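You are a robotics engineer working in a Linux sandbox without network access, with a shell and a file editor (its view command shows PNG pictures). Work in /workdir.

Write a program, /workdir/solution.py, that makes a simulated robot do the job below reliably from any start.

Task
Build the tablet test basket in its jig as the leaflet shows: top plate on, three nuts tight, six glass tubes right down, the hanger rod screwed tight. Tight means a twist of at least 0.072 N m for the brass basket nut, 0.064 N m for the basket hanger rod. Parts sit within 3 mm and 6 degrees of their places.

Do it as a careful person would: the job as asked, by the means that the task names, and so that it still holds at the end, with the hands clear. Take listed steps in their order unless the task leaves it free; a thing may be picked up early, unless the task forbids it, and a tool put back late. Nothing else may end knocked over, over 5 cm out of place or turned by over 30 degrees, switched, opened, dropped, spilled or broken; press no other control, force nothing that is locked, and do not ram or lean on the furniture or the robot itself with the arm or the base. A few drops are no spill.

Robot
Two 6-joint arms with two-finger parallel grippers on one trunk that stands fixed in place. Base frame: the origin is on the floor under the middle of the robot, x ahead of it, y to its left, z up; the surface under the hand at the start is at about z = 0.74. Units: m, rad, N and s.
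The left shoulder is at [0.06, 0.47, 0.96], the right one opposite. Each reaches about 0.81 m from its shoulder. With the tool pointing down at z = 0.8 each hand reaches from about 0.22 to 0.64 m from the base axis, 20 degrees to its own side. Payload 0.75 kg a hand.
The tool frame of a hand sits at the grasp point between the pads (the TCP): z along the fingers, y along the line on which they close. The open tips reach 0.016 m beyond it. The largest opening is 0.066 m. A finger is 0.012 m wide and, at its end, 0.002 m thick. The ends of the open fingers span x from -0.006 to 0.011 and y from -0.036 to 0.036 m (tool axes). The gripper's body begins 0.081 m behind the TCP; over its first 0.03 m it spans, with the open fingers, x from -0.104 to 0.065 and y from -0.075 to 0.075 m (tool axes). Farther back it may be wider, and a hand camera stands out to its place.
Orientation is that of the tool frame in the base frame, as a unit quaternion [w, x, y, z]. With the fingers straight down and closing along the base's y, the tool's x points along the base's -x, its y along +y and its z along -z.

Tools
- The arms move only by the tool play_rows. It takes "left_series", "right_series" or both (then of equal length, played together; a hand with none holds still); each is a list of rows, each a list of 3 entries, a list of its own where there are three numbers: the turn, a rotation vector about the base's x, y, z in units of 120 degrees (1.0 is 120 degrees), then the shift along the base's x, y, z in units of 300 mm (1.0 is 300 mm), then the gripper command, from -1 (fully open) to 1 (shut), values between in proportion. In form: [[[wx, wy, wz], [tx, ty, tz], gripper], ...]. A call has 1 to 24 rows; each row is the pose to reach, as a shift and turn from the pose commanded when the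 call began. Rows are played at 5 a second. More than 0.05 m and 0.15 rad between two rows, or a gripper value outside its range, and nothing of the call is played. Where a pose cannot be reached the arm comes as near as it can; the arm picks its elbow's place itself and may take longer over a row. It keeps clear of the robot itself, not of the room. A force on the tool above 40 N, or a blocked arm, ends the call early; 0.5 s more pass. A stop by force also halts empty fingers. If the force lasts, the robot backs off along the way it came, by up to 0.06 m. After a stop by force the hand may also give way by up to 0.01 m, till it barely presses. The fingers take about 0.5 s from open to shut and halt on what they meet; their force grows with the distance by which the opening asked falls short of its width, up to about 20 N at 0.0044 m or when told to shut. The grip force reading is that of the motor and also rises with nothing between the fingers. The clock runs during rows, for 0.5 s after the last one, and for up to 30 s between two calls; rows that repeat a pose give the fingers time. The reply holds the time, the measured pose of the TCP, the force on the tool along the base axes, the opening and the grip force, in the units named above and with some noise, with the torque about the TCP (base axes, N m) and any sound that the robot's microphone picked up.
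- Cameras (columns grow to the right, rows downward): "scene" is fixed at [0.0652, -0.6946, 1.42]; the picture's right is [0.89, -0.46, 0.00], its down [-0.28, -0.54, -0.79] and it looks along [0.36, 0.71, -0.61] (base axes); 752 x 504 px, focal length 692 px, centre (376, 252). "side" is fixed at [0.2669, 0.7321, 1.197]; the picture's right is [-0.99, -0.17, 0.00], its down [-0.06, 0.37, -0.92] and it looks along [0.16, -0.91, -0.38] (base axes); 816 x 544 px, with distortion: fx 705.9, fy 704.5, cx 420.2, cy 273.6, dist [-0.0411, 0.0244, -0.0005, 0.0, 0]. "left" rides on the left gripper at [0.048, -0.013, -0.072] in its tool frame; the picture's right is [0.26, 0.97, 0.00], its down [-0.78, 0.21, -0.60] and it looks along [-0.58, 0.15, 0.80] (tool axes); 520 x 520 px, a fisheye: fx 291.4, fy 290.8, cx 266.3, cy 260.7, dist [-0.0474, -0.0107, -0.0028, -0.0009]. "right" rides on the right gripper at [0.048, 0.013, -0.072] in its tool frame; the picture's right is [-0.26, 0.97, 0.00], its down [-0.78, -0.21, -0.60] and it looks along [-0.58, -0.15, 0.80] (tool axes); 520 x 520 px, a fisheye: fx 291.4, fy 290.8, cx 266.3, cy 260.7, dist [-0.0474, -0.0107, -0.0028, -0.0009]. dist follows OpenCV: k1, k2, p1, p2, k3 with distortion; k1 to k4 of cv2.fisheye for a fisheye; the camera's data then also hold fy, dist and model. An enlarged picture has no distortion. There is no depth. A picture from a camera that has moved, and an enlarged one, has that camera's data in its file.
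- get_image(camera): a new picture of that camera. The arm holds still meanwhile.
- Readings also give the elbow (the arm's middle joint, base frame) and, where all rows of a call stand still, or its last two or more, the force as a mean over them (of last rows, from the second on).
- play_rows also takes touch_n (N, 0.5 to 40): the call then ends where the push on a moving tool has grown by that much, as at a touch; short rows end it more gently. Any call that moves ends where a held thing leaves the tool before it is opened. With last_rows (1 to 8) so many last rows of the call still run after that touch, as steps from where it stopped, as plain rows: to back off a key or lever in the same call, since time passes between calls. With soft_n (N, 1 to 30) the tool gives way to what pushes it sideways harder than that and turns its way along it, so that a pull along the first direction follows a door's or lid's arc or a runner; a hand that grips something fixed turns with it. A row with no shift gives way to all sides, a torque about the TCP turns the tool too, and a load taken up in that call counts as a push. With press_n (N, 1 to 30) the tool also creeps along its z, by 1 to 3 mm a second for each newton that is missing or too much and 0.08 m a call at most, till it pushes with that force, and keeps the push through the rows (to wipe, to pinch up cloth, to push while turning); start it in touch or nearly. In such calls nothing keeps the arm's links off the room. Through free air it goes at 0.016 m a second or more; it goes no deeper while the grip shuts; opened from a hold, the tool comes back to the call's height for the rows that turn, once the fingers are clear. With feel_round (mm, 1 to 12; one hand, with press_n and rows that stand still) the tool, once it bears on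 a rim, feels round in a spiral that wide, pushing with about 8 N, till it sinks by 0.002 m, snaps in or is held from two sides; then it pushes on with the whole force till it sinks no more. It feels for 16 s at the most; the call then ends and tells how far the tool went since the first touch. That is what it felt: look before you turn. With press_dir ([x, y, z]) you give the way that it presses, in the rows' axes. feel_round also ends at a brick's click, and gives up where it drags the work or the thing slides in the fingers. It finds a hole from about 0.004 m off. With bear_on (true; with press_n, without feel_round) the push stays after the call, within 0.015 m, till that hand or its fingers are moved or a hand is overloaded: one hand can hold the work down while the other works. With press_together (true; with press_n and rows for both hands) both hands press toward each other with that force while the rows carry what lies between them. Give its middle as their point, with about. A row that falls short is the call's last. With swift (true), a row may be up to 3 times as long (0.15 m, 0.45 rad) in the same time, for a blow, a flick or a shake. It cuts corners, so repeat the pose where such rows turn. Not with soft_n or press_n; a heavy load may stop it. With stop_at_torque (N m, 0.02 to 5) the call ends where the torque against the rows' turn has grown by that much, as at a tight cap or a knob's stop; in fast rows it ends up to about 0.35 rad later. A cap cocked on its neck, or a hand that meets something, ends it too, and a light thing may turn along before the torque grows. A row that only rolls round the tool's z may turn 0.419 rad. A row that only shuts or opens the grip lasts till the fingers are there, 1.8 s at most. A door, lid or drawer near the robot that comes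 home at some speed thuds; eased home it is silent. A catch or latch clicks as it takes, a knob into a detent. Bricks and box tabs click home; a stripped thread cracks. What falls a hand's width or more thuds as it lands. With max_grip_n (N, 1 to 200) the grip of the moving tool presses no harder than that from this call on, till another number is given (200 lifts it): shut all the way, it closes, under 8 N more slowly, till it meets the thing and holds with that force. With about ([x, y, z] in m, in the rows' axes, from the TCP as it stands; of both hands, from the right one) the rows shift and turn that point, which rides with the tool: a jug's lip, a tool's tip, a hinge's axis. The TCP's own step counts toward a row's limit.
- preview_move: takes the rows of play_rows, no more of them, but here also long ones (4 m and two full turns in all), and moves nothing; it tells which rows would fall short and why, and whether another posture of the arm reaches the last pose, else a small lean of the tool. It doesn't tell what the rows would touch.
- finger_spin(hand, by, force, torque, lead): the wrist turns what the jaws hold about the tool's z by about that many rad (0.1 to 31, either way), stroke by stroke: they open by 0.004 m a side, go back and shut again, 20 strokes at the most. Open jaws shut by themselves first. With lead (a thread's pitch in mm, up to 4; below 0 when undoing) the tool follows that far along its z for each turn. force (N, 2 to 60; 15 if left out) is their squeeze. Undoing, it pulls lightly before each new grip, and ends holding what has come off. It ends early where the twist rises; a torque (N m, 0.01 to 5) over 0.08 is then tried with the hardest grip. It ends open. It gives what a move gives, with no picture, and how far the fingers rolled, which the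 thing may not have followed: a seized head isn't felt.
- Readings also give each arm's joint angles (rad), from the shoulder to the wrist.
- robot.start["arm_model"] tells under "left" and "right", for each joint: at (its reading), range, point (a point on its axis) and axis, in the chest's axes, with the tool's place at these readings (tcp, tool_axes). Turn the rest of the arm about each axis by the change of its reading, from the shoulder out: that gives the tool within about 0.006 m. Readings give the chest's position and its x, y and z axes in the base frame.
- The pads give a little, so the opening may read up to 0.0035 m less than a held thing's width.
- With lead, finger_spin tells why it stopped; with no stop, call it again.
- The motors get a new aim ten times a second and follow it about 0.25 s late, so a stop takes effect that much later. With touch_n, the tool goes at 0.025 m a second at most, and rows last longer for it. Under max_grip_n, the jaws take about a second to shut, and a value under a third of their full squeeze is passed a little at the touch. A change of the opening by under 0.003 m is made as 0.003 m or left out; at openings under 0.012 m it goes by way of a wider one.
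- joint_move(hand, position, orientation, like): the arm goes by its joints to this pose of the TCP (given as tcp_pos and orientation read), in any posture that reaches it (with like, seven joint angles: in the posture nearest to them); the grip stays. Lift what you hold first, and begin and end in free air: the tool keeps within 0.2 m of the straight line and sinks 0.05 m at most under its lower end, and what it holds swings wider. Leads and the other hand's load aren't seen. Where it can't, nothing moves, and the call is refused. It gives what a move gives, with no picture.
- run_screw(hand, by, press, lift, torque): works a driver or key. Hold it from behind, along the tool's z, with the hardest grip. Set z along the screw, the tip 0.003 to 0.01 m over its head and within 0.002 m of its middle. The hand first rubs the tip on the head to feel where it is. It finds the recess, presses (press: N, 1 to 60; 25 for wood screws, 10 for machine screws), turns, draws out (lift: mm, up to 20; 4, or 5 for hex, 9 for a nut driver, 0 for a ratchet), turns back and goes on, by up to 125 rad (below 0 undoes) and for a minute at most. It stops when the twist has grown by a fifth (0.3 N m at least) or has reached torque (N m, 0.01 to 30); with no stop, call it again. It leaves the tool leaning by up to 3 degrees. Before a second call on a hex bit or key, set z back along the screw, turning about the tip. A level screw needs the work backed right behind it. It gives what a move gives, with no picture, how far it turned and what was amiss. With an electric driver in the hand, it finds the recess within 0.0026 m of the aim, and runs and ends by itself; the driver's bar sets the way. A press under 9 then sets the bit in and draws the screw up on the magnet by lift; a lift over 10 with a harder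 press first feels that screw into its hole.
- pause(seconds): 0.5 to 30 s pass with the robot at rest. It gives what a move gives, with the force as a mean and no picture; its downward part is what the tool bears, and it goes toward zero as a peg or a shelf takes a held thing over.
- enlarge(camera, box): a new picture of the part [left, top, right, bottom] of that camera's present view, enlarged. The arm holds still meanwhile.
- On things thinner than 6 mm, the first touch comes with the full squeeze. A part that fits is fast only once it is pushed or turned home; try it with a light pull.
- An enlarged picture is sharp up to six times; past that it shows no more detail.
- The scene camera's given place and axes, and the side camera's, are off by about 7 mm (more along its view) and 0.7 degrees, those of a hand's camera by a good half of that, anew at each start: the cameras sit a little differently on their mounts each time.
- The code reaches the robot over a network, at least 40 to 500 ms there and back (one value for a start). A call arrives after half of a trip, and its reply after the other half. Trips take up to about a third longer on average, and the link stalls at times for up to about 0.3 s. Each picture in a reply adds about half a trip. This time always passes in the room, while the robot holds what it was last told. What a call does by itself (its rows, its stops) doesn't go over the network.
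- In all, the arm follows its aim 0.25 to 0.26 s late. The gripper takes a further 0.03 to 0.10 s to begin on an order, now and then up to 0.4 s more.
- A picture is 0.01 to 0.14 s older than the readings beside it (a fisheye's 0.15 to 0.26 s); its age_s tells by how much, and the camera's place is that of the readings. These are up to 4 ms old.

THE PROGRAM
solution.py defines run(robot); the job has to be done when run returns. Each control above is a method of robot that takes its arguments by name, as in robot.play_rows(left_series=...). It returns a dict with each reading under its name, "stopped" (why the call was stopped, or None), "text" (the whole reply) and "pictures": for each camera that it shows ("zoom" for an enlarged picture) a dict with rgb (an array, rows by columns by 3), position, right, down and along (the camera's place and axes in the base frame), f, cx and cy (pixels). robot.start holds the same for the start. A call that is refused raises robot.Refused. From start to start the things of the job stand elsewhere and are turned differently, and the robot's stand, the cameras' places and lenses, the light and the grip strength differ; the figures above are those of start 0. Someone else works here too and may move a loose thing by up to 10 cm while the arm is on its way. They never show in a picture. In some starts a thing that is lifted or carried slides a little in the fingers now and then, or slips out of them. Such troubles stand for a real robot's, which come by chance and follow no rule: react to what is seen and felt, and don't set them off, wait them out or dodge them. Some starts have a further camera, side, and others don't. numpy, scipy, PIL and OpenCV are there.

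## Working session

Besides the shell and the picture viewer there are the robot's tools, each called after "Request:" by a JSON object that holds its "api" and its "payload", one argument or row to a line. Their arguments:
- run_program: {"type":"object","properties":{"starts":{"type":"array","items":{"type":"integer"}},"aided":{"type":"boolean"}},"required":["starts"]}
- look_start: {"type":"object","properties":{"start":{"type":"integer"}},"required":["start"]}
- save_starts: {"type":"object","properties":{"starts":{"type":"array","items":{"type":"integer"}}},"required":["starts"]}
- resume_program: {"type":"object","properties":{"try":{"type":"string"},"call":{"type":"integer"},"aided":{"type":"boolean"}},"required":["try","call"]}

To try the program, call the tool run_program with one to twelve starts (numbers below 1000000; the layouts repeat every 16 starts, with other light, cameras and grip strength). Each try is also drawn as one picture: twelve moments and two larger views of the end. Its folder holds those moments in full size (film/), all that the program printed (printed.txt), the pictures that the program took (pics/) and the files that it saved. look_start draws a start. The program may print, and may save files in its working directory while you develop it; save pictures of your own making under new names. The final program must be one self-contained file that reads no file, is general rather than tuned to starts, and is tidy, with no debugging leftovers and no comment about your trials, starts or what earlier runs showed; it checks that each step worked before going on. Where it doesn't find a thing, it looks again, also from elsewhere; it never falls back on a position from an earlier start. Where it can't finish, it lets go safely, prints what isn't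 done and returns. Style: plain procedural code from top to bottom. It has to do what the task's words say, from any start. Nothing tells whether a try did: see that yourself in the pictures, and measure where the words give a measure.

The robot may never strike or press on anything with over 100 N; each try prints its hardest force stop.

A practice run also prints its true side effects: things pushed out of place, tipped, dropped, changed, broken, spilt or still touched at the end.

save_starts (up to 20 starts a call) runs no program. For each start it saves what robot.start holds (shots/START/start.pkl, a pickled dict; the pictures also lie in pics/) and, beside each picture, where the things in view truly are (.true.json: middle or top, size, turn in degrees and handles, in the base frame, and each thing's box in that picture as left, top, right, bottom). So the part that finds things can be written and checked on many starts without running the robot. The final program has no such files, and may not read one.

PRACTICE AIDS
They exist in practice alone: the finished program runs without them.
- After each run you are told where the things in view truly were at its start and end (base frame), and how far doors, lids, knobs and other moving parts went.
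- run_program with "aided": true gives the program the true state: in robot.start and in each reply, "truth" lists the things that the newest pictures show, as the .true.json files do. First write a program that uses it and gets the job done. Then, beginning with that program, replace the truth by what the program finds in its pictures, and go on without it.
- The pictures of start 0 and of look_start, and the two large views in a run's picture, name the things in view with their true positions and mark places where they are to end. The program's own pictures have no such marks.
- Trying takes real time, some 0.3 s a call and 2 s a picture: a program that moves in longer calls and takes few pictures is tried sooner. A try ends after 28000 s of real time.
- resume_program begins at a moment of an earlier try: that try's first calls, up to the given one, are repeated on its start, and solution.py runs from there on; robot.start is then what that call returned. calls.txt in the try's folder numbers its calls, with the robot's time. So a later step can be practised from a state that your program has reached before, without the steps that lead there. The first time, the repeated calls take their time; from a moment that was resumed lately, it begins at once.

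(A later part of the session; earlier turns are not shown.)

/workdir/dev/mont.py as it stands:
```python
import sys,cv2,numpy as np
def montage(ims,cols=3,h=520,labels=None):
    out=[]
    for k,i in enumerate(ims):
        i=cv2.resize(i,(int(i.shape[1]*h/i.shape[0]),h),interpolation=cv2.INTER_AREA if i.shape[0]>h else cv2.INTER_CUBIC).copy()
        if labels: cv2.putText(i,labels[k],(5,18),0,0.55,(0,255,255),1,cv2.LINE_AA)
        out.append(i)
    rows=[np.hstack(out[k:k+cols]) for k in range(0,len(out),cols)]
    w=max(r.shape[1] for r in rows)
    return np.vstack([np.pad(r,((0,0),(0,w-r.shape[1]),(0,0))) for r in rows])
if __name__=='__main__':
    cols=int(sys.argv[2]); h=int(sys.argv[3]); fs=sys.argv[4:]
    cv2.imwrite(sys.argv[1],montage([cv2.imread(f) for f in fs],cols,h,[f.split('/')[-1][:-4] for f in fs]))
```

Request:
{"api": "run_program", "payload": {
  "starts": [112,113,115,117,118,119,120,121,123,125,126,127]
}}

```text
start 112: the program ran to its end; ended at 1710 s after 819 calls; force stops 0; side effects: none; picture: runs/034_start112/film.png
truly, at the start (base frame, m): basket top plate middle [0.372, 0.099, 0.752], turned -99.0 degrees; glass basket tube middle [0.297, -0.075, 0.779], turned -32.0 degrees; glass basket tube middle [0.328, -0.172, 0.779], turned 83.0 degrees; glass basket tube middle [0.548, -0.341, 0.779], turned 119.0 degrees; glass basket tube middle [0.419, -0.103, 0.779], turned -3.0 degrees; glass basket tube middle [0.565, -0.235, 0.752], turned -91.0 degrees; glass basket tube middle [0.482, -0.277, 0.787], turned -90.0 degrees; brass basket nut middle [0.605, 0.151, 0.746], turned 25.0 degrees; brass basket nut middle [0.59, 0.212, 0.746], turned 140.0 degrees; brass basket nut middle [0.586, 0.076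, 0.746], turned 34.0 degrees; basket hanger rod middle [0.544, 0.142, 0.79], turned 98.0 degrees; tube draining board middle [0.452, -0.225, 0.751], turned -90.0 degrees; hanger stand middle [0.544, 0.142, 0.753], turned -82.0 degrees; basket frame middle [0.492, -0.02, 0.788], turned -90.0 degrees; red hose plug middle [0.418, 0.455, 0.747], turned 180.0 degrees; yellow hose plug middle [0.304, 0.451, 0.747], turned 180.0 degrees
truly, at the end (base frame, m): basket top plate middle [0.493, -0.02, 0.83], turned -90.0 degrees; glass basket tube middle [0.517, -0.034, 0.798], turned -14.0 degrees; glass basket tube middle [0.492, -0.048, 0.798], turned 63.0 degrees; glass basket tube middle [0.492, 0.009, 0.798], turned -160.0 degrees; glass basket tube middle [0.516, -0.006, 0.798], turned -26.0 degrees; glass basket tube middle [0.468, -0.006, 0.798], turned 141.0 degrees; glass basket tube middle [0.467, -0.034, 0.798], turned -30.0 degrees; brass basket nut middle [0.472, -0.055, 0.831], turned 19.0 degrees; brass basket nut middle [0.533, -0.02, 0.831], turned 106.0 degrees; brass basket nut middle [0.471, 0.016, 0.831], turned -28.0 degrees; basket hanger rod middle [0.493, -0.02, 0.882], turned 80.0 degrees; yellow hose plug middle [0.304, 0.451, 0.747], turned 180.0 degrees; white hose plug middle [0.342, 0.477, 0.747], turned 180.0 degrees; blue hose plug middle [0.38, 0.473, 0.747], turned 180.0 degrees; red hose plug middle [0.418, 0.455, 0.747], turned 180.0 degrees; tube draining board middle [0.452, -0.225, 0.751], turned -90.0 degrees
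The basket is built.

start 113: the program ran to its end; ended at 1237 s after 631 calls; force stops 0; side effects: none; picture: runs/034_start113/film.png
truly, at the start (base frame, m): basket top plate middle [0.34, 0.335, 0.752], turned -119.0 degrees; glass basket tube middle [0.389, 0.039, 0.761], turned 162.0 degrees; glass basket tube middle [0.379, -0.08, 0.787], turned -104.0 degrees; glass basket tube middle [0.288, -0.067, 0.779], turned 163.0 degrees; glass basket tube middle [0.345, 0.108, 0.779], turned -164.0 degrees; glass basket tube middle [0.421, -0.081, 0.787], turned -32.0 degrees; glass basket tube middle [0.425, -0.144, 0.787], turned -104.0 degrees; brass basket nut middle [0.368, 0.506, 0.746], turned 93.0 degrees; brass basket nut middle [0.43, 0.333, 0.746], turned 9.0 degrees; brass basket nut middle [0.448, 0.298, 0.746], turned 77.0 degrees; basket hanger rod middle [0.571, 0.336, 0.79], turned 124.0 degrees; tube draining board middle [0.408, -0.087, 0.751], turned -104.0 degrees; basket frame middle [0.442, 0.13, 0.788], turned -90.0 degrees; hanger stand middle [0.571, 0.336, 0.753], turned -56.0 degrees; basket leaflet middle [0.698, 0.031, 0.873], turned -97.0 degrees; yellow hose plug middle [0.254, 0.601, 0.747], turned -180.0 degrees
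truly, at the end (base frame, m): basket top plate middle [0.442, 0.13, 0.83], turned -91.0 degrees; glass basket tube middle [0.442, 0.158, 0.798], turned -161.0 degrees; glass basket tube middle [0.441, 0.101, 0.798], turned -25.0 degrees; glass basket tube middle [0.466, 0.115, 0.798], turned -127.0 degrees; glass basket tube middle [0.467, 0.144, 0.798], turned -174.0 degrees; glass basket tube middle [0.417, 0.116, 0.798], turned -22.0 degrees; glass basket tube middle [0.417, 0.144, 0.798], turned -103.0 degrees; brass basket nut middle [0.483, 0.13, 0.831], turned 21.0 degrees; brass basket nut middle [0.422, 0.166, 0.831], turned -57.0 degrees; brass basket nut middle [0.421, 0.095, 0.831], turned 5.0 degrees; basket hanger rod middle [0.442, 0.13, 0.882], turned 95.0 degrees; yellow hose plug middle [0.254, 0.601, 0.747], turned -180.0 degrees; red hose plug middle [0.368, 0.605, 0.747], turned -180.0 degrees; blue hose plug middle [0.33, 0.623, 0.747], turned -180.0 degrees; white hose plug middle [0.292, 0.627, 0.747], turned -180.0 degrees; hanger stand middle [0.572, 0.336, 0.753], turned -56.0 degrees
The basket is built.

start 115: the program ran to its end; ended at 1082 s after 588 calls; force stops 0; side effects: none; picture: runs/034_start115/film.png
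truly, at the start (base frame, m): basket top plate middle [0.355, 0.224, 0.752], turned -42.0 degrees; glass basket tube middle [0.295, 0.049, 0.787], turned 80.0 degrees; glass basket tube middle [0.311, -0.007, 0.787], turned -99.0 degrees; glass basket tube middle [0.303, -0.059, 0.787], turned -99.0 degrees; glass basket tube middle [0.541, 0.014, 0.779], turned -9.0 degrees; glass basket tube middle [0.371, -0.016, 0.787], turned -99.0 degrees; glass basket tube middle [0.607, -0.147, 0.779], turned 4.0 degrees; brass basket nut middle [0.517, 0.41, 0.746], turned 123.0 degrees; brass basket nut middle [0.553, 0.28, 0.746], turned 12.0 degrees; brass basket nut middle [0.448, 0.359, 0.746], turned -138.0 degrees; basket hanger rod middle [0.587, 0.337, 0.79], turned 87.0 degrees; tube draining board middle [0.341, -0.012, 0.751], turned -99.0 degrees; basket frame middle [0.492, 0.13, 0.788], turned -90.0 degrees; hanger stand middle [0.587, 0.337, 0.753], turned -93.0 degrees; red hose plug middle [0.418, 0.605, 0.747], turned 180.0 degrees; blue hose plug middle [0.38, 0.623, 0.747], turned 180.0 degrees
truly, at the end (base frame, m): basket top plate middle [0.492, 0.13, 0.83], turned -91.0 degrees; glass basket tube middle [0.492, 0.159, 0.798], turned 99.0 degrees; glass basket tube middle [0.492, 0.102, 0.798], turned -39.0 degrees; glass basket tube middle [0.468, 0.116, 0.798], turned -140.0 degrees; glass basket tube middle [0.517, 0.144, 0.798], turned -11.0 degrees; glass basket tube middle [0.467, 0.145, 0.798], turned 1.0 degrees; glass basket tube middle [0.517, 0.116, 0.798], turned 113.0 degrees; brass basket nut middle [0.472, 0.094, 0.831], turned 73.0 degrees; brass basket nut middle [0.472, 0.165, 0.831], turned -93.0 degrees; brass basket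 nut middle [0.533, 0.13, 0.831], turned 177.0 degrees; basket hanger rod middle [0.492, 0.13, 0.882], turned 48.0 degrees; yellow hose plug middle [0.304, 0.601, 0.747], turned 180.0 degrees; white hose plug middle [0.342, 0.627, 0.747], turned 180.0 degrees; blue hose plug middle [0.38, 0.623, 0.747], turned 180.0 degrees; red hose plug middle [0.418, 0.605, 0.747], turned 180.0 degrees; hanger stand middle [0.587, 0.337, 0.753], turned -93.0 degrees
The basket is built.

start 117: the program ran to its end; ended at 1313 s after 873 calls; force stops 0; side effects: none; picture: runs/034_start117/film.png
truly, at the start (base frame, m): basket top plate middle [0.293, 0.216, 0.752], turned 9.0 degrees; glass basket tube middle [0.277, -0.105, 0.787], turned -83.0 degrees; glass basket tube middle [0.283, -0.157, 0.787], turned -83.0 degrees; glass basket tube middle [0.289, -0.209, 0.787], turned -83.0 degrees; glass basket tube middle [0.484, 0.064, 0.779], turned -36.0 degrees; glass basket tube middle [0.471, -0.144, 0.779], turned 156.0 degrees; glass basket tube middle [0.348, -0.202, 0.787], turned -83.0 degrees; brass basket nut middle [0.452, 0.418, 0.746], turned -151.0 degrees; brass basket nut middle [0.388, 0.299, 0.746], turned 9.0 degrees; brass basket nut middle [0.284, 0.11, 0.746], turned 99.0 degrees; basket hanger rod middle [0.461, 0.193, 0.79], turned 88.0 degrees; tube draining board middle [0.313, -0.154, 0.751], turned -83.0 degrees; basket frame middle [0.392, 0.08, 0.788], turned -90.0 degrees; hanger stand middle [0.461, 0.193, 0.753], turned -92.0 degrees; basket leaflet middle [0.633, -0.025, 0.873], turned -88.0 degrees; red hose plug middle [0.318, 0.555, 0.747], turned 180.0 degrees
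truly, at the end (base frame, m): basket top plate middle [0.405, 0.078, 0.837], turned 34.0 degrees; glass basket tube middle [0.277, -0.105, 0.787], turned -83.0 degrees; glass basket tube middle [0.283, -0.157, 0.787], turned -83.0 degrees; glass basket tube middle [0.289, -0.209, 0.787], turned -83.0 degrees; glass basket tube middle [0.484, 0.064, 0.779], turned -36.0 degrees; glass basket tube middle [0.471, -0.144, 0.779], turned 156.0 degrees; glass basket tube middle [0.348, -0.202, 0.787], turned -83.0 degrees; brass basket nut middle [0.452, 0.418, 0.746], turned -151.0 degrees; brass basket nut middle [0.278, 0.028, 0.746], turned -14.0 degrees; brass basket nut middle [0.284, 0.11, 0.746], turned 99.0 degrees; basket hanger rod middle [0.461, 0.193, 0.79], turned 88.0 degrees; red hose plug middle [0.318, 0.555, 0.747], turned 180.0 degrees; blue hose plug middle [0.28, 0.573, 0.747], turned 180.0 degrees; yellow hose plug middle [0.204, 0.551, 0.747], turned 180.0 degrees; white hose plug middle [0.242, 0.577, 0.747], turned 180.0 degrees; tube draining board middle [0.313, -0.154, 0.751], turned -83.0 degrees
Not done. Not fitted or not tight: 3 nut, 6 tube, 1 rod

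start 118: the program ran to its end; ended at 1442 s after 870 calls; force stops 0; side effects: none; picture: runs/034_start118/film.png
truly, at the start (base frame, m): basket top plate middle [0.366, 0.323, 0.752], turned 20.0 degrees; glass basket tube middle [0.422, 0.027, 0.787], turned -90.0 degrees; glass basket tube middle [0.373, 0.03, 0.779], turned 109.0 degrees; glass basket tube middle [0.359, -0.049, 0.779], turned -62.0 degrees; glass basket tube middle [0.567, 0.075, 0.779], turned 123.0 degrees; glass basket tube middle [0.482, -0.025, 0.787], turned -90.0 degrees; glass basket tube middle [0.619, -0.066, 0.779], turned 64.0 degrees; brass basket nut middle [0.457, 0.351, 0.746], turned 160.0 degrees; brass basket nut middle [0.612, 0.288, 0.746], turned 122.0 degrees; brass basket nut middle [0.544, 0.267, 0.746], turned 113.0 degrees; basket hanger rod middle [0.549, 0.348, 0.79], turned 89.0 degrees; basket frame middle [0.492, 0.18, 0.788], turned -90.0 degrees; hanger stand middle [0.549, 0.348, 0.753], turned -91.0 degrees; tube draining board middle [0.452, -0.025, 0.751], turned -90.0 degrees
truly, at the end (base frame, m): basket top plate middle [0.493, 0.18, 0.83], turned 29.0 degrees; glass basket tube middle [0.517, 0.165, 0.798], turned -30.0 degrees; glass basket tube middle [0.517, 0.194, 0.798], turned 99.0 degrees; glass basket tube middle [0.492, 0.152, 0.798], turned 40.0 degrees; glass basket tube middle [0.468, 0.195, 0.798], turned 73.0 degrees; glass basket tube middle [0.468, 0.166, 0.798], turned -80.0 degrees; glass basket tube middle [0.492, 0.209, 0.798], turned -128.0 degrees; brass basket nut middle [0.533, 0.179, 0.831], turned 124.0 degrees; brass basket nut middle [0.471, 0.145, 0.831], turned 37.0 degrees;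 brass basket nut middle [0.472, 0.216, 0.831], turned 154.0 degrees; basket hanger rod middle [0.493, 0.18, 0.882], turned 70.0 degrees; yellow hose plug middle [0.304, 0.651, 0.747], turned 180.0 degrees; hanger stand middle [0.549, 0.348, 0.753], turned -91.0 degrees; white hose plug middle [0.342, 0.677, 0.747], turned 180.0 degrees; red hose plug middle [0.418, 0.655, 0.747], turned 180.0 degrees; blue hose plug middle [0.38, 0.673, 0.747], turned 180.0 degrees
The basket is built.

start 119: the program ran to its end; ended at 1184 s after 610 calls; force stops 0; side effects: none; picture: runs/034_start119/film.png
truly, at the start (base frame, m): basket top plate middle [0.363, 0.112, 0.752], turned 109.0 degrees; glass basket tube middle [0.322, -0.201, 0.787], turned 144.0 degrees; glass basket tube middle [0.307, -0.261, 0.787], turned -64.0 degrees; glass basket tube middle [0.362, -0.391, 0.779], turned 68.0 degrees; glass basket tube middle [0.535, -0.16, 0.779], turned 20.0 degrees; glass basket tube middle [0.361, -0.234, 0.787], turned -64.0 degrees; glass basket tube middle [0.384, -0.281, 0.787], turned -64.0 degrees; brass basket nut middle [0.485, 0.27, 0.746], turned 73.0 degrees; brass basket nut middle [0.495, 0.197, 0.746], turned -80.0 degrees; brass basket nut middle [0.479, 0.068, 0.746], turned 105.0 degrees; basket hanger rod middle [0.565, -0.021, 0.79], turned 96.0 degrees; basket frame middle [0.442, -0.07, 0.788], turned -90.0 degrees; tube draining board middle [0.334, -0.248, 0.751], turned -64.0 degrees; hanger stand middle [0.565, -0.021, 0.753], turned -84.0 degrees; basket leaflet middle [0.71, 0.015, 0.873], turned -90.0 degrees; red hose plug middle [0.368, 0.405, 0.747], turned 180.0 degrees
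truly, at the end (base frame, m): basket top plate middle [0.442, -0.071, 0.83], turned 150.0 degrees; glass basket tube middle [0.467, -0.085, 0.798], turned 153.0 degrees; glass basket tube middle [0.417, -0.085, 0.798], turned 28.0 degrees; glass basket tube middle [0.442, -0.099, 0.798], turned 90.0 degrees; glass basket tube middle [0.417, -0.057, 0.798], turned 39.0 degrees; glass basket tube middle [0.467, -0.056, 0.798], turned -103.0 degrees; glass basket tube middle [0.442, -0.042, 0.798], turned -121.0 degrees; brass basket nut middle [0.422, -0.106, 0.831], turned 8.0 degrees; brass basket nut middle [0.421, -0.035, 0.831], turned -124.0 degrees; brass basket nut middle [0.483, -0.07, 0.831], turned 53.0 degrees; basket hanger rod middle [0.442, -0.071, 0.882], turned 81.0 degrees; white hose plug middle [0.292, 0.427, 0.747], turned 180.0 degrees; blue hose plug middle [0.33, 0.423, 0.747], turned 180.0 degrees; yellow hose plug middle [0.254, 0.401, 0.747], turned 180.0 degrees; red hose plug middle [0.368, 0.405, 0.747], turned 180.0 degrees; tube draining board middle [0.334, -0.247, 0.751], turned -63.0 degrees
The basket is built.

start 120: the program ran to its end; ended at 1122 s after 616 calls; force stops 0; side effects: none; picture: runs/034_start120/film.png
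truly, at the start (base frame, m): basket top plate middle [0.276, 0.274, 0.752], turned 0.0 degrees; glass basket tube middle [0.331, -0.065, 0.787], turned -99.0 degrees; glass basket tube middle [0.323, -0.116, 0.787], turned -99.0 degrees; glass basket tube middle [0.315, -0.167, 0.787], turned -99.0 degrees; glass basket tube middle [0.438, 0.001, 0.779], turned -137.0 degrees; glass basket tube middle [0.4, -0.135, 0.787], turned 91.0 degrees; glass basket tube middle [0.465, -0.191, 0.779], turned 155.0 degrees; brass basket nut middle [0.452, 0.276, 0.746], turned -127.0 degrees; brass basket nut middle [0.489, 0.143, 0.746], turned 39.0 degrees; brass basket nut middle [0.427, 0.183, 0.746], turned 71.0 degrees; basket hanger rod middle [0.549, 0.257, 0.79], turned 71.0 degrees; tube draining board middle [0.353, -0.121, 0.751], turned -99.0 degrees; basket frame middle [0.392, 0.08, 0.788], turned -90.0 degrees; hanger stand middle [0.549, 0.257, 0.753], turned -109.0 degrees; basket leaflet middle [0.64, -0.015, 0.873], turned -83.0 degrees; red hose plug middle [0.318, 0.555, 0.747], turned 180.0 degrees
truly, at the end (base frame, m): basket top plate middle [0.392, 0.08, 0.83], turned 29.0 degrees; glass basket tube middle [0.416, 0.094, 0.798], turned -49.0 degrees; glass basket tube middle [0.392, 0.109, 0.798], turned -59.0 degrees; glass basket tube middle [0.391, 0.051, 0.798], turned -118.0 degrees; glass basket tube middle [0.416, 0.066, 0.798], turned -106.0 degrees; glass basket tube middle [0.367, 0.094, 0.798], turned 82.0 degrees; glass basket tube middle [0.367, 0.066, 0.798], turned -175.0 degrees; brass basket nut middle [0.371, 0.045, 0.831], turned -178.0 degrees; brass basket nut middle [0.433, 0.08, 0.831], turned 112.0 degrees; brass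 basket nut middle [0.371, 0.116, 0.831], turned 114.0 degrees; basket hanger rod middle [0.392, 0.08, 0.882], turned 23.0 degrees; red hose plug middle [0.318, 0.555, 0.747], turned 180.0 degrees; blue hose plug middle [0.28, 0.573, 0.747], turned 180.0 degrees; yellow hose plug middle [0.204, 0.551, 0.747], turned 180.0 degrees; white hose plug middle [0.242, 0.577, 0.747], turned 180.0 degrees; hanger stand middle [0.55, 0.257, 0.753], turned -110.0 degrees
The basket is built.

start 121: the program ran to its end; ended at 1401 s after 699 calls; force stops 0; side effects: none; picture: runs/034_start121/film.png
truly, at the start (base frame, m): basket top plate middle [0.351, 0.133, 0.752], turned -136.0 degrees; glass basket tube middle [0.493, -0.178, 0.787], turned -1.0 degrees; glass basket tube middle [0.476, -0.216, 0.787], turned -93.0 degrees; glass basket tube middle [0.371, -0.205, 0.779], turned 48.0 degrees; glass basket tube middle [0.485, -0.113, 0.757], turned 87.0 degrees; glass basket tube middle [0.555, -0.227, 0.787], turned 144.0 degrees; glass basket tube middle [0.533, -0.271, 0.787], turned -93.0 degrees; brass basket nut middle [0.479, 0.331, 0.746], turned 111.0 degrees; brass basket nut middle [0.61, 0.14, 0.746], turned 87.0 degrees; brass basket nut middle [0.592, 0.095, 0.746], turned -17.0 degrees; basket hanger rod middle [0.589, 0.244, 0.79], turned 83.0 degrees; basket frame middle [0.492, 0.03, 0.788], turned -90.0 degrees; hanger stand middle [0.589, 0.244, 0.753], turned -97.0 degrees
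truly, at the end (base frame, m): basket top plate middle [0.493, 0.029, 0.83], turned -90.0 degrees; glass basket tube middle [0.493, 0.002, 0.798], turned 0.0 degrees; glass basket tube middle [0.492, 0.058, 0.798], turned -32.0 degrees; glass basket tube middle [0.517, 0.044, 0.798], turned 47.0 degrees; glass basket tube middle [0.468, 0.016, 0.798], turned -80.0 degrees; glass basket tube middle [0.468, 0.044, 0.798], turned 155.0 degrees; glass basket tube middle [0.517, 0.016, 0.798], turned -30.0 degrees; brass basket nut middle [0.533, 0.03, 0.831], turned 66.0 degrees; brass basket nut middle [0.472, -0.006, 0.831], turned -53.0 degrees; brass basket nut middle [0.472, 0.065, 0.831], turned -22.0 degrees; basket hanger rod middle [0.493, 0.029, 0.882], turned 39.0 degrees; yellow hose plug middle [0.304, 0.501, 0.747], turned -180.0 degrees; white hose plug middle [0.342, 0.527, 0.747], turned -180.0 degrees; blue hose plug middle [0.38, 0.523, 0.747], turned -180.0 degrees; red hose plug middle [0.418, 0.505, 0.747], turned -180.0 degrees; tube draining board middle [0.506, -0.217, 0.751], turned -93.0 degrees
The basket is built.

start 123: the program ran to its end; ended at 1230 s after 601 calls; force stops 0; side effects: none; picture: runs/034_start123/film.png
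truly, at the start (base frame, m): basket top plate middle [0.313, 0.225, 0.752], turned 169.0 degrees; glass basket tube middle [0.321, 0.053, 0.779], turned -139.0 degrees; glass basket tube middle [0.387, 0.004, 0.779], turned -88.0 degrees; glass basket tube middle [0.308, -0.075, 0.779], turned 16.0 degrees; glass basket tube middle [0.491, 0.039, 0.779], turned 111.0 degrees; glass basket tube middle [0.45, -0.119, 0.787], turned -86.0 degrees; glass basket tube middle [0.453, -0.171, 0.787], turned -86.0 degrees; brass basket nut middle [0.422, 0.363, 0.746], turned 6.0 degrees; brass basket nut middle [0.484, 0.299, 0.746], turned -87.0 degrees; brass basket nut middle [0.548, 0.255, 0.746], turned -167.0 degrees; basket hanger rod middle [0.55, 0.33, 0.79], turned 113.0 degrees; hanger stand middle [0.55, 0.33, 0.753], turned -67.0 degrees; tube draining board middle [0.42, -0.121, 0.751], turned -86.0 degrees; basket frame middle [0.442, 0.13, 0.788], turned -90.0 degrees; red hose plug middle [0.368, 0.605, 0.747], turned 180.0 degrees; blue hose plug middle [0.33, 0.623, 0.747], turned 180.0 degrees
truly, at the end (base frame, m): basket top plate middle [0.443, 0.129, 0.83], turned 150.0 degrees; glass basket tube middle [0.467, 0.144, 0.798], turned -149.0 degrees; glass basket tube middle [0.467, 0.115, 0.798], turned -28.0 degrees; glass basket tube middle [0.442, 0.158, 0.798], turned 45.0 degrees; glass basket tube middle [0.417, 0.143, 0.798], turned 152.0 degrees; glass basket tube middle [0.442, 0.101, 0.798], turned -19.0 degrees; glass basket tube middle [0.418, 0.116, 0.798], turned -56.0 degrees; brass basket nut middle [0.483, 0.13, 0.831], turned -59.0 degrees; brass basket nut middle [0.422, 0.094, 0.831], turned -157.0 degrees; brass basket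 nut middle [0.422, 0.165, 0.831], turned 106.0 degrees; basket hanger rod middle [0.443, 0.129, 0.882], turned 84.0 degrees; yellow hose plug middle [0.254, 0.601, 0.747], turned 180.0 degrees; red hose plug middle [0.368, 0.605, 0.747], turned 180.0 degrees; blue hose plug middle [0.33, 0.623, 0.747], turned 180.0 degrees; white hose plug middle [0.292, 0.627, 0.747], turned 180.0 degrees; hanger stand middle [0.551, 0.331, 0.753], turned -66.0 degrees
The basket is built.

start 125: the program ran to its end; ended at 1271 s after 655 calls; force stops 0; side effects: none; picture: runs/034_start125/film.png
truly, at the start (base frame, m): basket top plate middle [0.358, 0.072, 0.752], turned -173.0 degrees; glass basket tube middle [0.307, -0.029, 0.779], turned 26.0 degrees; glass basket tube middle [0.348, -0.1, 0.779], turned -154.0 degrees; glass basket tube middle [0.595, -0.329, 0.787], turned 58.0 degrees; glass basket tube middle [0.567, -0.122, 0.779], turned 103.0 degrees; glass basket tube middle [0.583, -0.257, 0.787], turned -37.0 degrees; glass basket tube middle [0.63, -0.295, 0.787], turned -65.0 degrees; brass basket nut middle [0.491, 0.299, 0.746], turned 138.0 degrees; brass basket nut middle [0.393, 0.177, 0.746], turned -98.0 degrees; brass basket nut middle [0.444, 0.097, 0.746], turned 168.0 degrees; basket hanger rod middle [0.582, 0.147, 0.79], turned 69.0 degrees; basket frame middle [0.492, -0.02, 0.788], turned -90.0 degrees; hanger stand middle [0.582, 0.147, 0.753], turned -111.0 degrees; yellow hose plug middle [0.304, 0.451, 0.747], turned 180.0 degrees; red hose plug middle [0.418, 0.455, 0.747], turned 180.0 degrees; blue hose plug middle [0.38, 0.473, 0.747], turned 180.0 degrees
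truly, at the end (base frame, m): basket top plate middle [0.492, -0.02, 0.83], turned 149.0 degrees; glass basket tube middle [0.492, 0.008, 0.798], turned 65.0 degrees; glass basket tube middle [0.517, -0.006, 0.798], turned -155.0 degrees; glass basket tube middle [0.468, -0.034, 0.798], turned 120.0 degrees; glass basket tube middle [0.468, -0.006, 0.798], turned 141.0 degrees; glass basket tube middle [0.493, -0.048, 0.798], turned -31.0 degrees; glass basket tube middle [0.517, -0.035, 0.798], turned -36.0 degrees; brass basket nut middle [0.534, -0.02, 0.831], turned 110.0 degrees; brass basket nut middle [0.472, 0.016, 0.831], turned -134.0 degrees; brass basket nut middle [0.472, -0.056, 0.831], turned 103.0 degrees; basket hanger rod middle [0.492, -0.02, 0.882], turned 48.0 degrees; yellow hose plug middle [0.304, 0.451, 0.747], turned 180.0 degrees; white hose plug middle [0.342, 0.477, 0.747], turned 180.0 degrees; blue hose plug middle [0.38, 0.473, 0.747], turned 180.0 degrees; red hose plug middle [0.418, 0.455, 0.747], turned 180.0 degrees; tube draining board middle [0.58, -0.261, 0.751], turned -65.0 degrees
The basket is built.

start 126: the program ran to its end; ended at 1683 s after 928 calls; force stops 0; side effects: none; picture: runs/034_start126/film.png
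truly, at the start (base frame, m): basket top plate middle [0.357, 0.27, 0.752], turned -138.0 degrees; glass basket tube middle [0.341, -0.115, 0.787], turned -60.0 degrees; glass basket tube middle [0.388, -0.158, 0.787], turned 49.0 degrees; glass basket tube middle [0.325, -0.243, 0.752], turned -60.0 degrees; glass basket tube middle [0.537, -0.037, 0.779], turned 119.0 degrees; glass basket tube middle [0.439, -0.112, 0.787], turned 94.0 degrees; glass basket tube middle [0.645, -0.167, 0.779], turned 26.0 degrees; brass basket nut middle [0.483, 0.392, 0.746], turned -32.0 degrees; brass basket nut middle [0.465, 0.235, 0.746], turned -81.0 degrees; brass basket nut middle [0.398, 0.146, 0.746], turned -75.0 degrees; basket hanger rod middle [0.57, 0.29, 0.79], turned 103.0 degrees; tube draining board middle [0.393, -0.145, 0.751], turned -60.0 degrees; basket frame middle [0.492, 0.08, 0.788], turned -90.0 degrees; hanger stand middle [0.57, 0.29, 0.753], turned -77.0 degrees; basket leaflet middle [0.741, 0.118, 0.873], turned -91.0 degrees
truly, at the end (base frame, m): basket top plate middle [0.492, 0.08, 0.83], turned -89.0 degrees; glass basket tube middle [0.517, 0.066, 0.798], turned 9.0 degrees; glass basket tube middle [0.492, 0.109, 0.798], turned 88.0 degrees; glass basket tube middle [0.468, 0.066, 0.798], turned 20.0 degrees; glass basket tube middle [0.492, 0.052, 0.798], turned 110.0 degrees; glass basket tube middle [0.517, 0.095, 0.798], turned 71.0 degrees; glass basket tube middle [0.467, 0.094, 0.798], turned 47.0 degrees; brass basket nut middle [0.472, 0.045, 0.831], turned -102.0 degrees; brass basket nut middle [0.533, 0.08, 0.831], turned -119.0 degrees; brass basket nut middle [0.472, 0.116, 0.831], turned -78.0 degrees; basket hanger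 rod middle [0.492, 0.08, 0.882], turned 83.0 degrees; yellow hose plug middle [0.304, 0.551, 0.747], turned -180.0 degrees; white hose plug middle [0.342, 0.577, 0.747], turned -180.0 degrees; blue hose plug middle [0.38, 0.573, 0.747], turned -180.0 degrees; red hose plug middle [0.418, 0.555, 0.747], turned -180.0 degrees; tube draining board middle [0.393, -0.145, 0.751], turned -60.0 degrees
The basket is built.

start 127: the program ran to its end; ended at 1360 s after 740 calls; force stops 0; side effects: none; picture: runs/034_start127/film.png
truly, at the start (base frame, m): basket top plate middle [0.31, 0.312, 0.752], turned -151.0 degrees; glass basket tube middle [0.337, 0.004, 0.779], turned -84.0 degrees; glass basket tube middle [0.371, -0.167, 0.787], turned -77.0 degrees; glass basket tube middle [0.293, -0.227, 0.779], turned 138.0 degrees; glass basket tube middle [0.434, -0.042, 0.779], turned -179.0 degrees; glass basket tube middle [0.43, -0.154, 0.787], turned -77.0 degrees; glass basket tube middle [0.441, -0.205, 0.787], turned -77.0 degrees; brass basket nut middle [0.432, 0.399, 0.746], turned -43.0 degrees; brass basket nut middle [0.425, 0.207, 0.746], turned 90.0 degrees; brass basket nut middle [0.334, 0.11, 0.746], turned -59.0 degrees; basket hanger rod middle [0.558, 0.292, 0.79], turned 78.0 degrees; tube draining board middle [0.401, -0.161, 0.751], turned -77.0 degrees; basket frame middle [0.442, 0.08, 0.788], turned -90.0 degrees; hanger stand middle [0.558, 0.292, 0.753], turned -102.0 degrees; basket leaflet middle [0.655, -0.028, 0.873], turned -81.0 degrees
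truly, at the end (base frame, m): basket top plate middle [0.441, 0.08, 0.83], turned 150.0 degrees; glass basket tube middle [0.442, 0.052, 0.798], turned -154.0 degrees; glass basket tube middle [0.467, 0.094, 0.798], turned -58.0 degrees; glass basket tube middle [0.442, 0.108, 0.798], turned -150.0 degrees; glass basket tube middle [0.417, 0.066, 0.798], turned -167.0 degrees; glass basket tube middle [0.417, 0.094, 0.798], turned -78.0 degrees; glass basket tube middle [0.466, 0.065, 0.798], turned 13.0 degrees; brass basket nut middle [0.483, 0.08, 0.831], turned -108.0 degrees; brass basket nut middle [0.421, 0.044, 0.831], turned 46.0 degrees; brass basket nut middle [0.422, 0.115, 0.831], turned -91.0 degrees; basket hanger rod middle [0.441, 0.08, 0.882], turned 52.0 degrees; yellow hose plug middle [0.254, 0.551, 0.747], turned 180.0 degrees; red hose plug middle [0.368, 0.555, 0.747], turned 180.0 degrees; blue hose plug middle [0.33, 0.573, 0.747], turned 180.0 degrees; white hose plug middle [0.292, 0.577, 0.747], turned 180.0 degrees; hanger stand middle [0.558, 0.293, 0.753], turned -101.0 degrees
The basket is built.
```

```bash
cd /workdir; cmp solution.py dev/final_034.py && echo same; ls runs/034_start117 | head; awk '{print $1,$2,$4}' runs/034_start117/calls.txt | sed -n '128,330p' | awk '{c=substr($3,1,2); if(c=="pl")c="R"; else if(c=="en")c="E"; else if(c=="pa")c="."; else if (c=="jo")c="J"; printf "%s%s ", c, (c=="."?"":$1)} END{print ""}'; ls runs/034_start117/pics | grep png | sed -n '50,140p' | tr '\n' ' '
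```

```text
same
calls.txt
film
film.png
pics
printed.txt
solution.py
E128 R129 . E131 E132 R133 . E135 E136 R137 . E139 R140 R141 R142 R143 . E145 R146 . E148 R149 R150 R151 R152 R153 . E155 R156 R157 . E159 R160 R161 R162 R163 R164 . E166 R167 . E169 E170 R171 R172 . E174 E175 R176 . E178 E179 R180 R181 R182 R183 . E185 E186 R187 . E189 E190 R191 R192 R193 . E195 E196 R197 . E199 E200 R201 . E203 E204 R205 . E207 E208 R209 R210 . E212 R213 R214 R215 R216 R217 R218 . E220 E221 R222 . E224 E225 R226 . E228 E229 R230 . E232 E233 R234 . E236 E237 R238 . E240 E241 R242 . E244 E245 R246 . E248 E249 R250 . E252 E253 R254 R255 . E257 E258 R259 . E261 E262 R263 . E265 E266 R267 . E269 E270 R271 . E273 E274 R275 . E277 E278 R279 . E281 E282 R283 . E285 E286 R287 . E289 E290 R291 R292 . E294 R295 R296 R297 R298 R299 . E301 R302 . E304 E305 R306 . E308 E309 R310 . E312 E313 R314 . E316 E317 R318 . E320 E321 R322 . E324 E325 R326 R327 . E329 R330 
137_zoom.png 140_zoom.png 141_zoom.png 145_zoom.png 146_zoom.png 149_zoom.png 150_zoom.png 154_zoom.png 155_zoom.png 158_zoom.png 159_zoom.png 163_zoom.png 164_zoom.png 168_zoom.png 175_zoom.png 178_zoom.png 186_zoom.png 191_zoom.png 198_zoom.png 202_zoom.png 203_zoom.png 207_zoom.png 208_zoom.png 212_zoom.png 213_zoom.png 219_zoom.png 220_zoom.png 224_zoom.png 225_zoom.png 230_zoom.png 231_zoom.png 234_zoom.png 235_zoom.png 239_zoom.png 240_zoom.png 243_zoom.png 244_zoom.png 248_zoom.png 257_zoom.png 258_zoom.png 261_zoom.png 262_zoom.png 266_zoom.png 267_zoom.png 270_zoom.png 271_zoom.png 274_zoom.png 275_zoom.png 278_zoom.png 279_zoom.png 283_zoom.png 284_zoom.png 287_zoom.png 288_zoom.png 291_zoom.png 292_zoom.png 297_zoom.png 298_zoom.png 301_zoom.png 302_zoom.png 305_zoom.png 306_zoom.png 309_zoom.png 310_zoom.png 314_zoom.png 315_zoom.png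 318_zoom.png 319_zoom.png 322_zoom.png 323_zoom.png 326_zoom.png 327_zoom.png 331_zoom.png 332_zoom.png 336_zoom.png 344_zoom.png 347_zoom.png 348_zoom.png 351_zoom.png 352_zoom.png 355_zoom.png 356_zoom.png 360_zoom.png 361_zoom.png 364_zoom.png 365_zoom.png 368_zoom.png 369_zoom.png 373_zoom.png 382_zoom.png 383_zoom.png 
```

View /workdir/runs/034_start117/film.png

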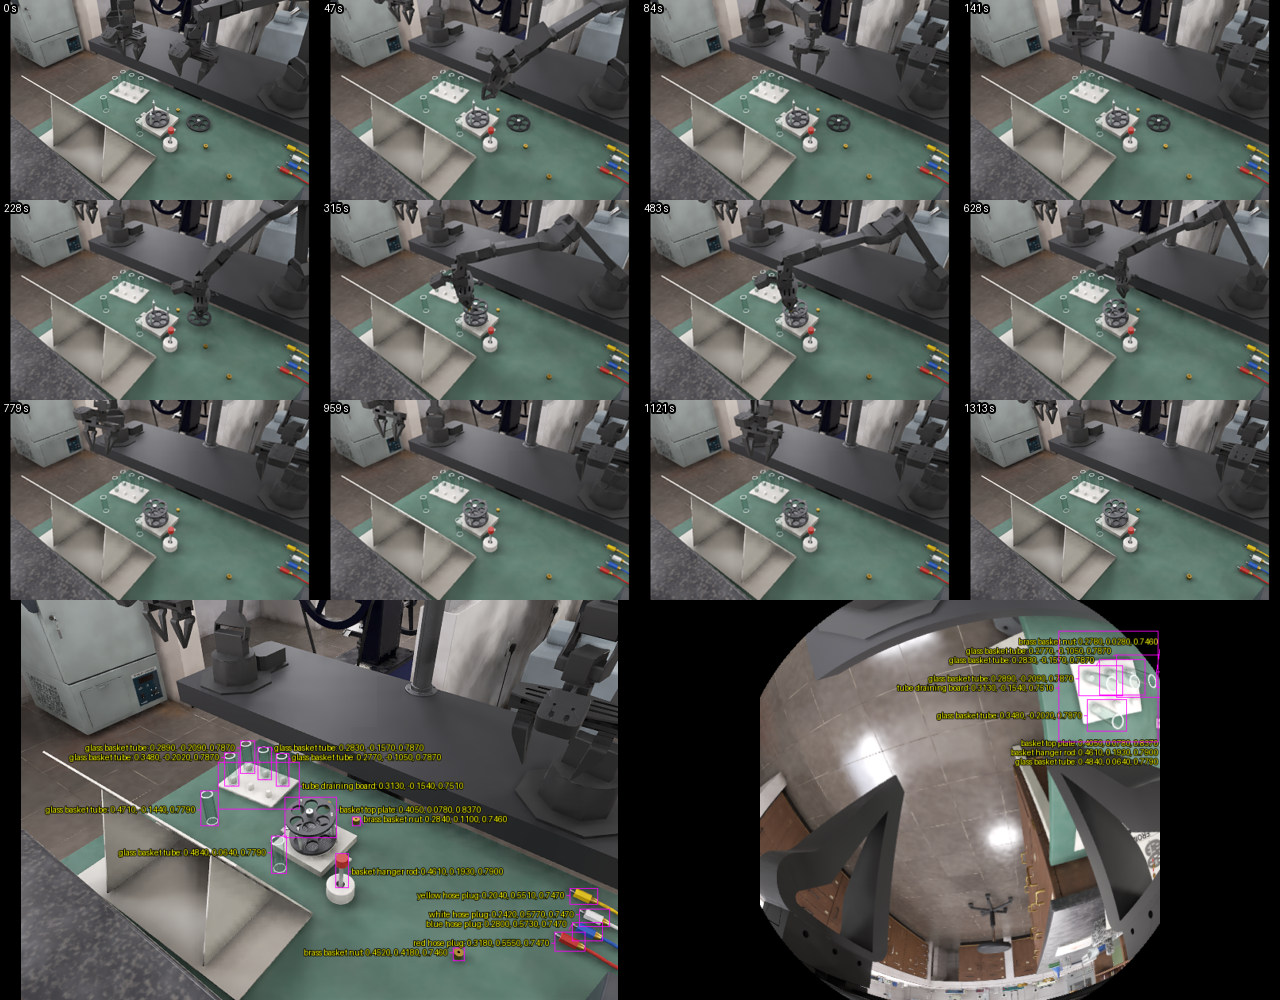

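```bash
cd /workdir/runs/034_start117; sed -n '136,165p' calls.txt | tr '\n' ';'; echo; python3 ../../dev/mont.py ../../dev/m.png 4 470 pics/{168,175,178,186,191,198,202,203,207,208,212,213}_zoom.png
```

```text
136 206.1 s enlarge;137 215.9 s play_rows;138 217.4 s pause;139 217.9 s enlarge;140 220.0 s play_rows;141 222.1 s play_rows;142 223.6 s play_rows;143 226.1 s play_rows;144 227.5 s pause;145 227.9 s enlarge;146 232.8 s play_rows;147 234.2 s pause;148 234.6 s enlarge;149 236.4 s play_rows;150 238.3 s play_rows;151 240.3 s play_rows;152 241.8 s play_rows;153 243.9 s play_rows;154 245.3 s pause;155 245.7 s enlarge;156 249.7 s play_rows;157 253.8 s play_rows;158 255.2 s pause;159 255.6 s enlarge;160 257.8 s play_rows;161 259.9 s play_rows;162 261.4 s play_rows;163 262.9 s play_rows;164 265.5 s play_rows;165 266.9 s pause;
```

View /workdir/dev/m.png

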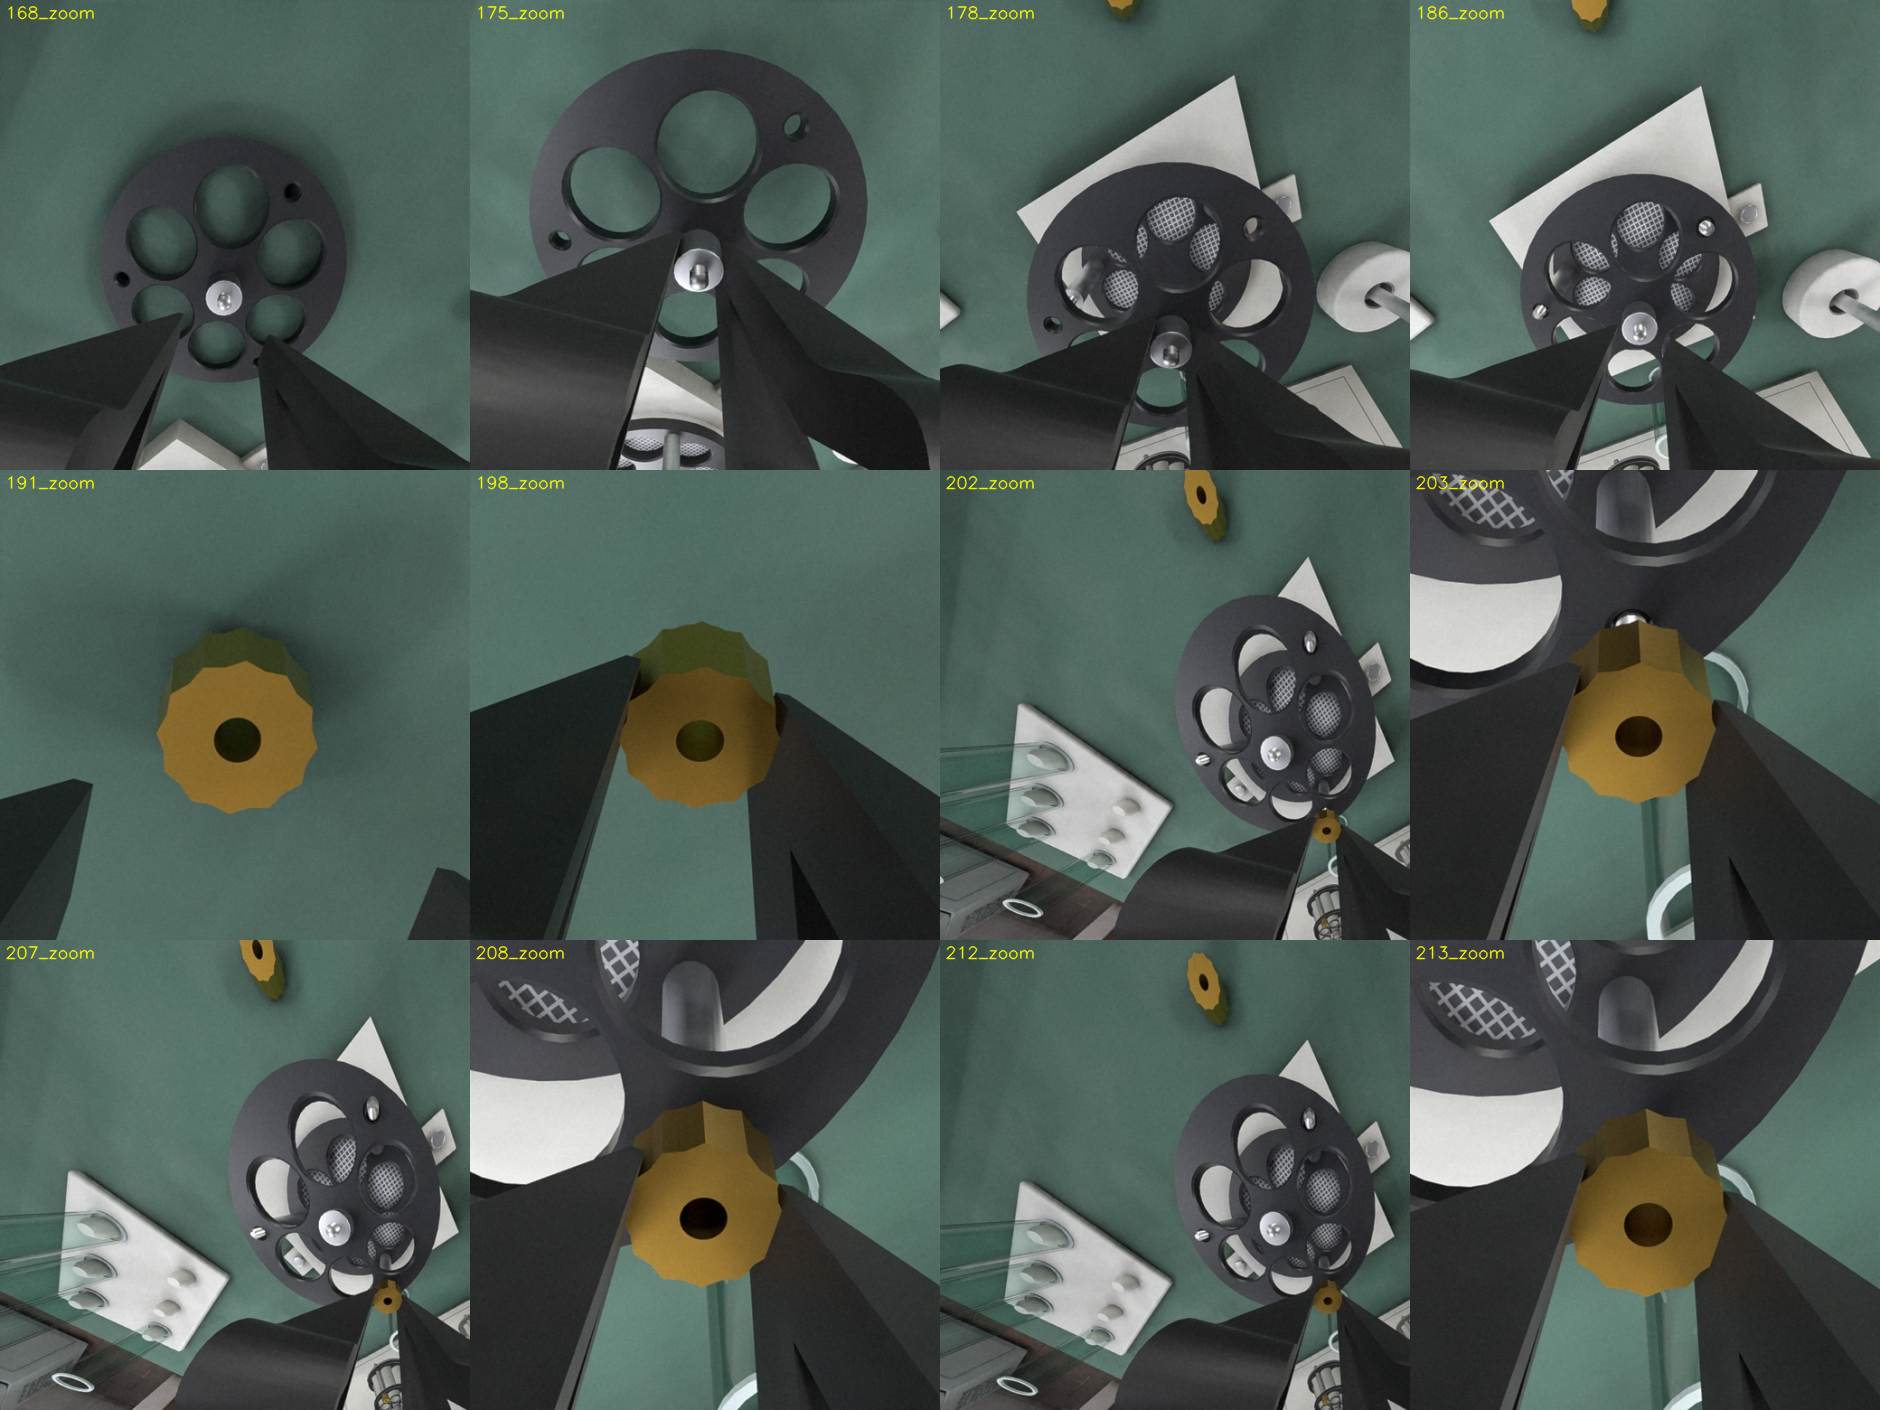

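```bash
cd /workdir/runs/034_start117; awk '{print $1,$2,$4}' calls.txt | sed -n '330,880p' | awk '{c=substr($3,1,2); if(c=="pl")c="R"; else if(c=="en")c="E"; else if(c=="pa")c="."; else if (c=="jo")c="J"$1; printf "%s", c; if(NR%60==0) printf " [%s %ss]\n",$1,$2} END{print ""}'; grep -n joint_move calls.txt; ls pics | grep png | sed -n '140,215p' | sed 's/_zoom.png//' | tr '\n' ' '; python3 ../../dev/mont.py ../../dev/m.png 6 315 pics/{219,220,224,225,230,231,234,235,239,240,243,244,248,336,344,347,348,351,352,355,356,360,361,364,365,368,369,373,382,383}_zoom.png
```

```text
RRRRRR.EER.EER.EER.EER.EER.EER.EER.EER.EERR.EER.EER.EER.EER. [389 587.9s]
EER.EER.EER.EER.EERR.ERRRR.ER.EER.EER.EER.EER.EER.EERR.ERRRR [449 682.5s]
RR.EER.EER.EER.EER.EER.EER.EER.EER.EERR.EER.EER.EER.EER.EER. [509 767.2s]
EER.EER.EER.EERR.ERRRRR.ER.EER.EER.EER.EER.EER.EERR.ERRRRRR. [569 864.9s]
EER.EER.EER.EER.EER.EER.EER.EER.EERR.EER.EER.EER.EER.EER.EER [629 947.0s]
.EER.EER.EERR.ERRRR.ER.EER.EER.EER.EER.EER.EERR.ERRRRRR.EER. [689 1044.1s]
EER.EER.EER.EER.EER.EER.EER.EERR.EER.EER.EER.EER.EER.EER.EER [749 1125.6s]
.EER.EERR.ERRRR.ER.EER.EER.EER.EER.EER.EERR.ERRRRRR.EER.EER. [809 1220.5s]
EER.EER.EER.EER.EER.EER.EERR.EER.EER.EER.EER.EER.EER.EER.EER [869 1301.8s]
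.EER
1:1 1.6 s joint_move
2:2 3.6 s joint_move
383 386 387 390 391 394 395 399 400 403 404 407 408 411 412 415 416 421 422 425 426 429 430 433 434 437 438 441 442 446 447 450 451 454 455 460 466 469 470 473 474 477 478 481 482 486 487 490 491 495 503 504 507 508 512 513 516 517 520 521 524 525 528 529 532 533 536 537 542 543 546 547 550 551 554 555 
```

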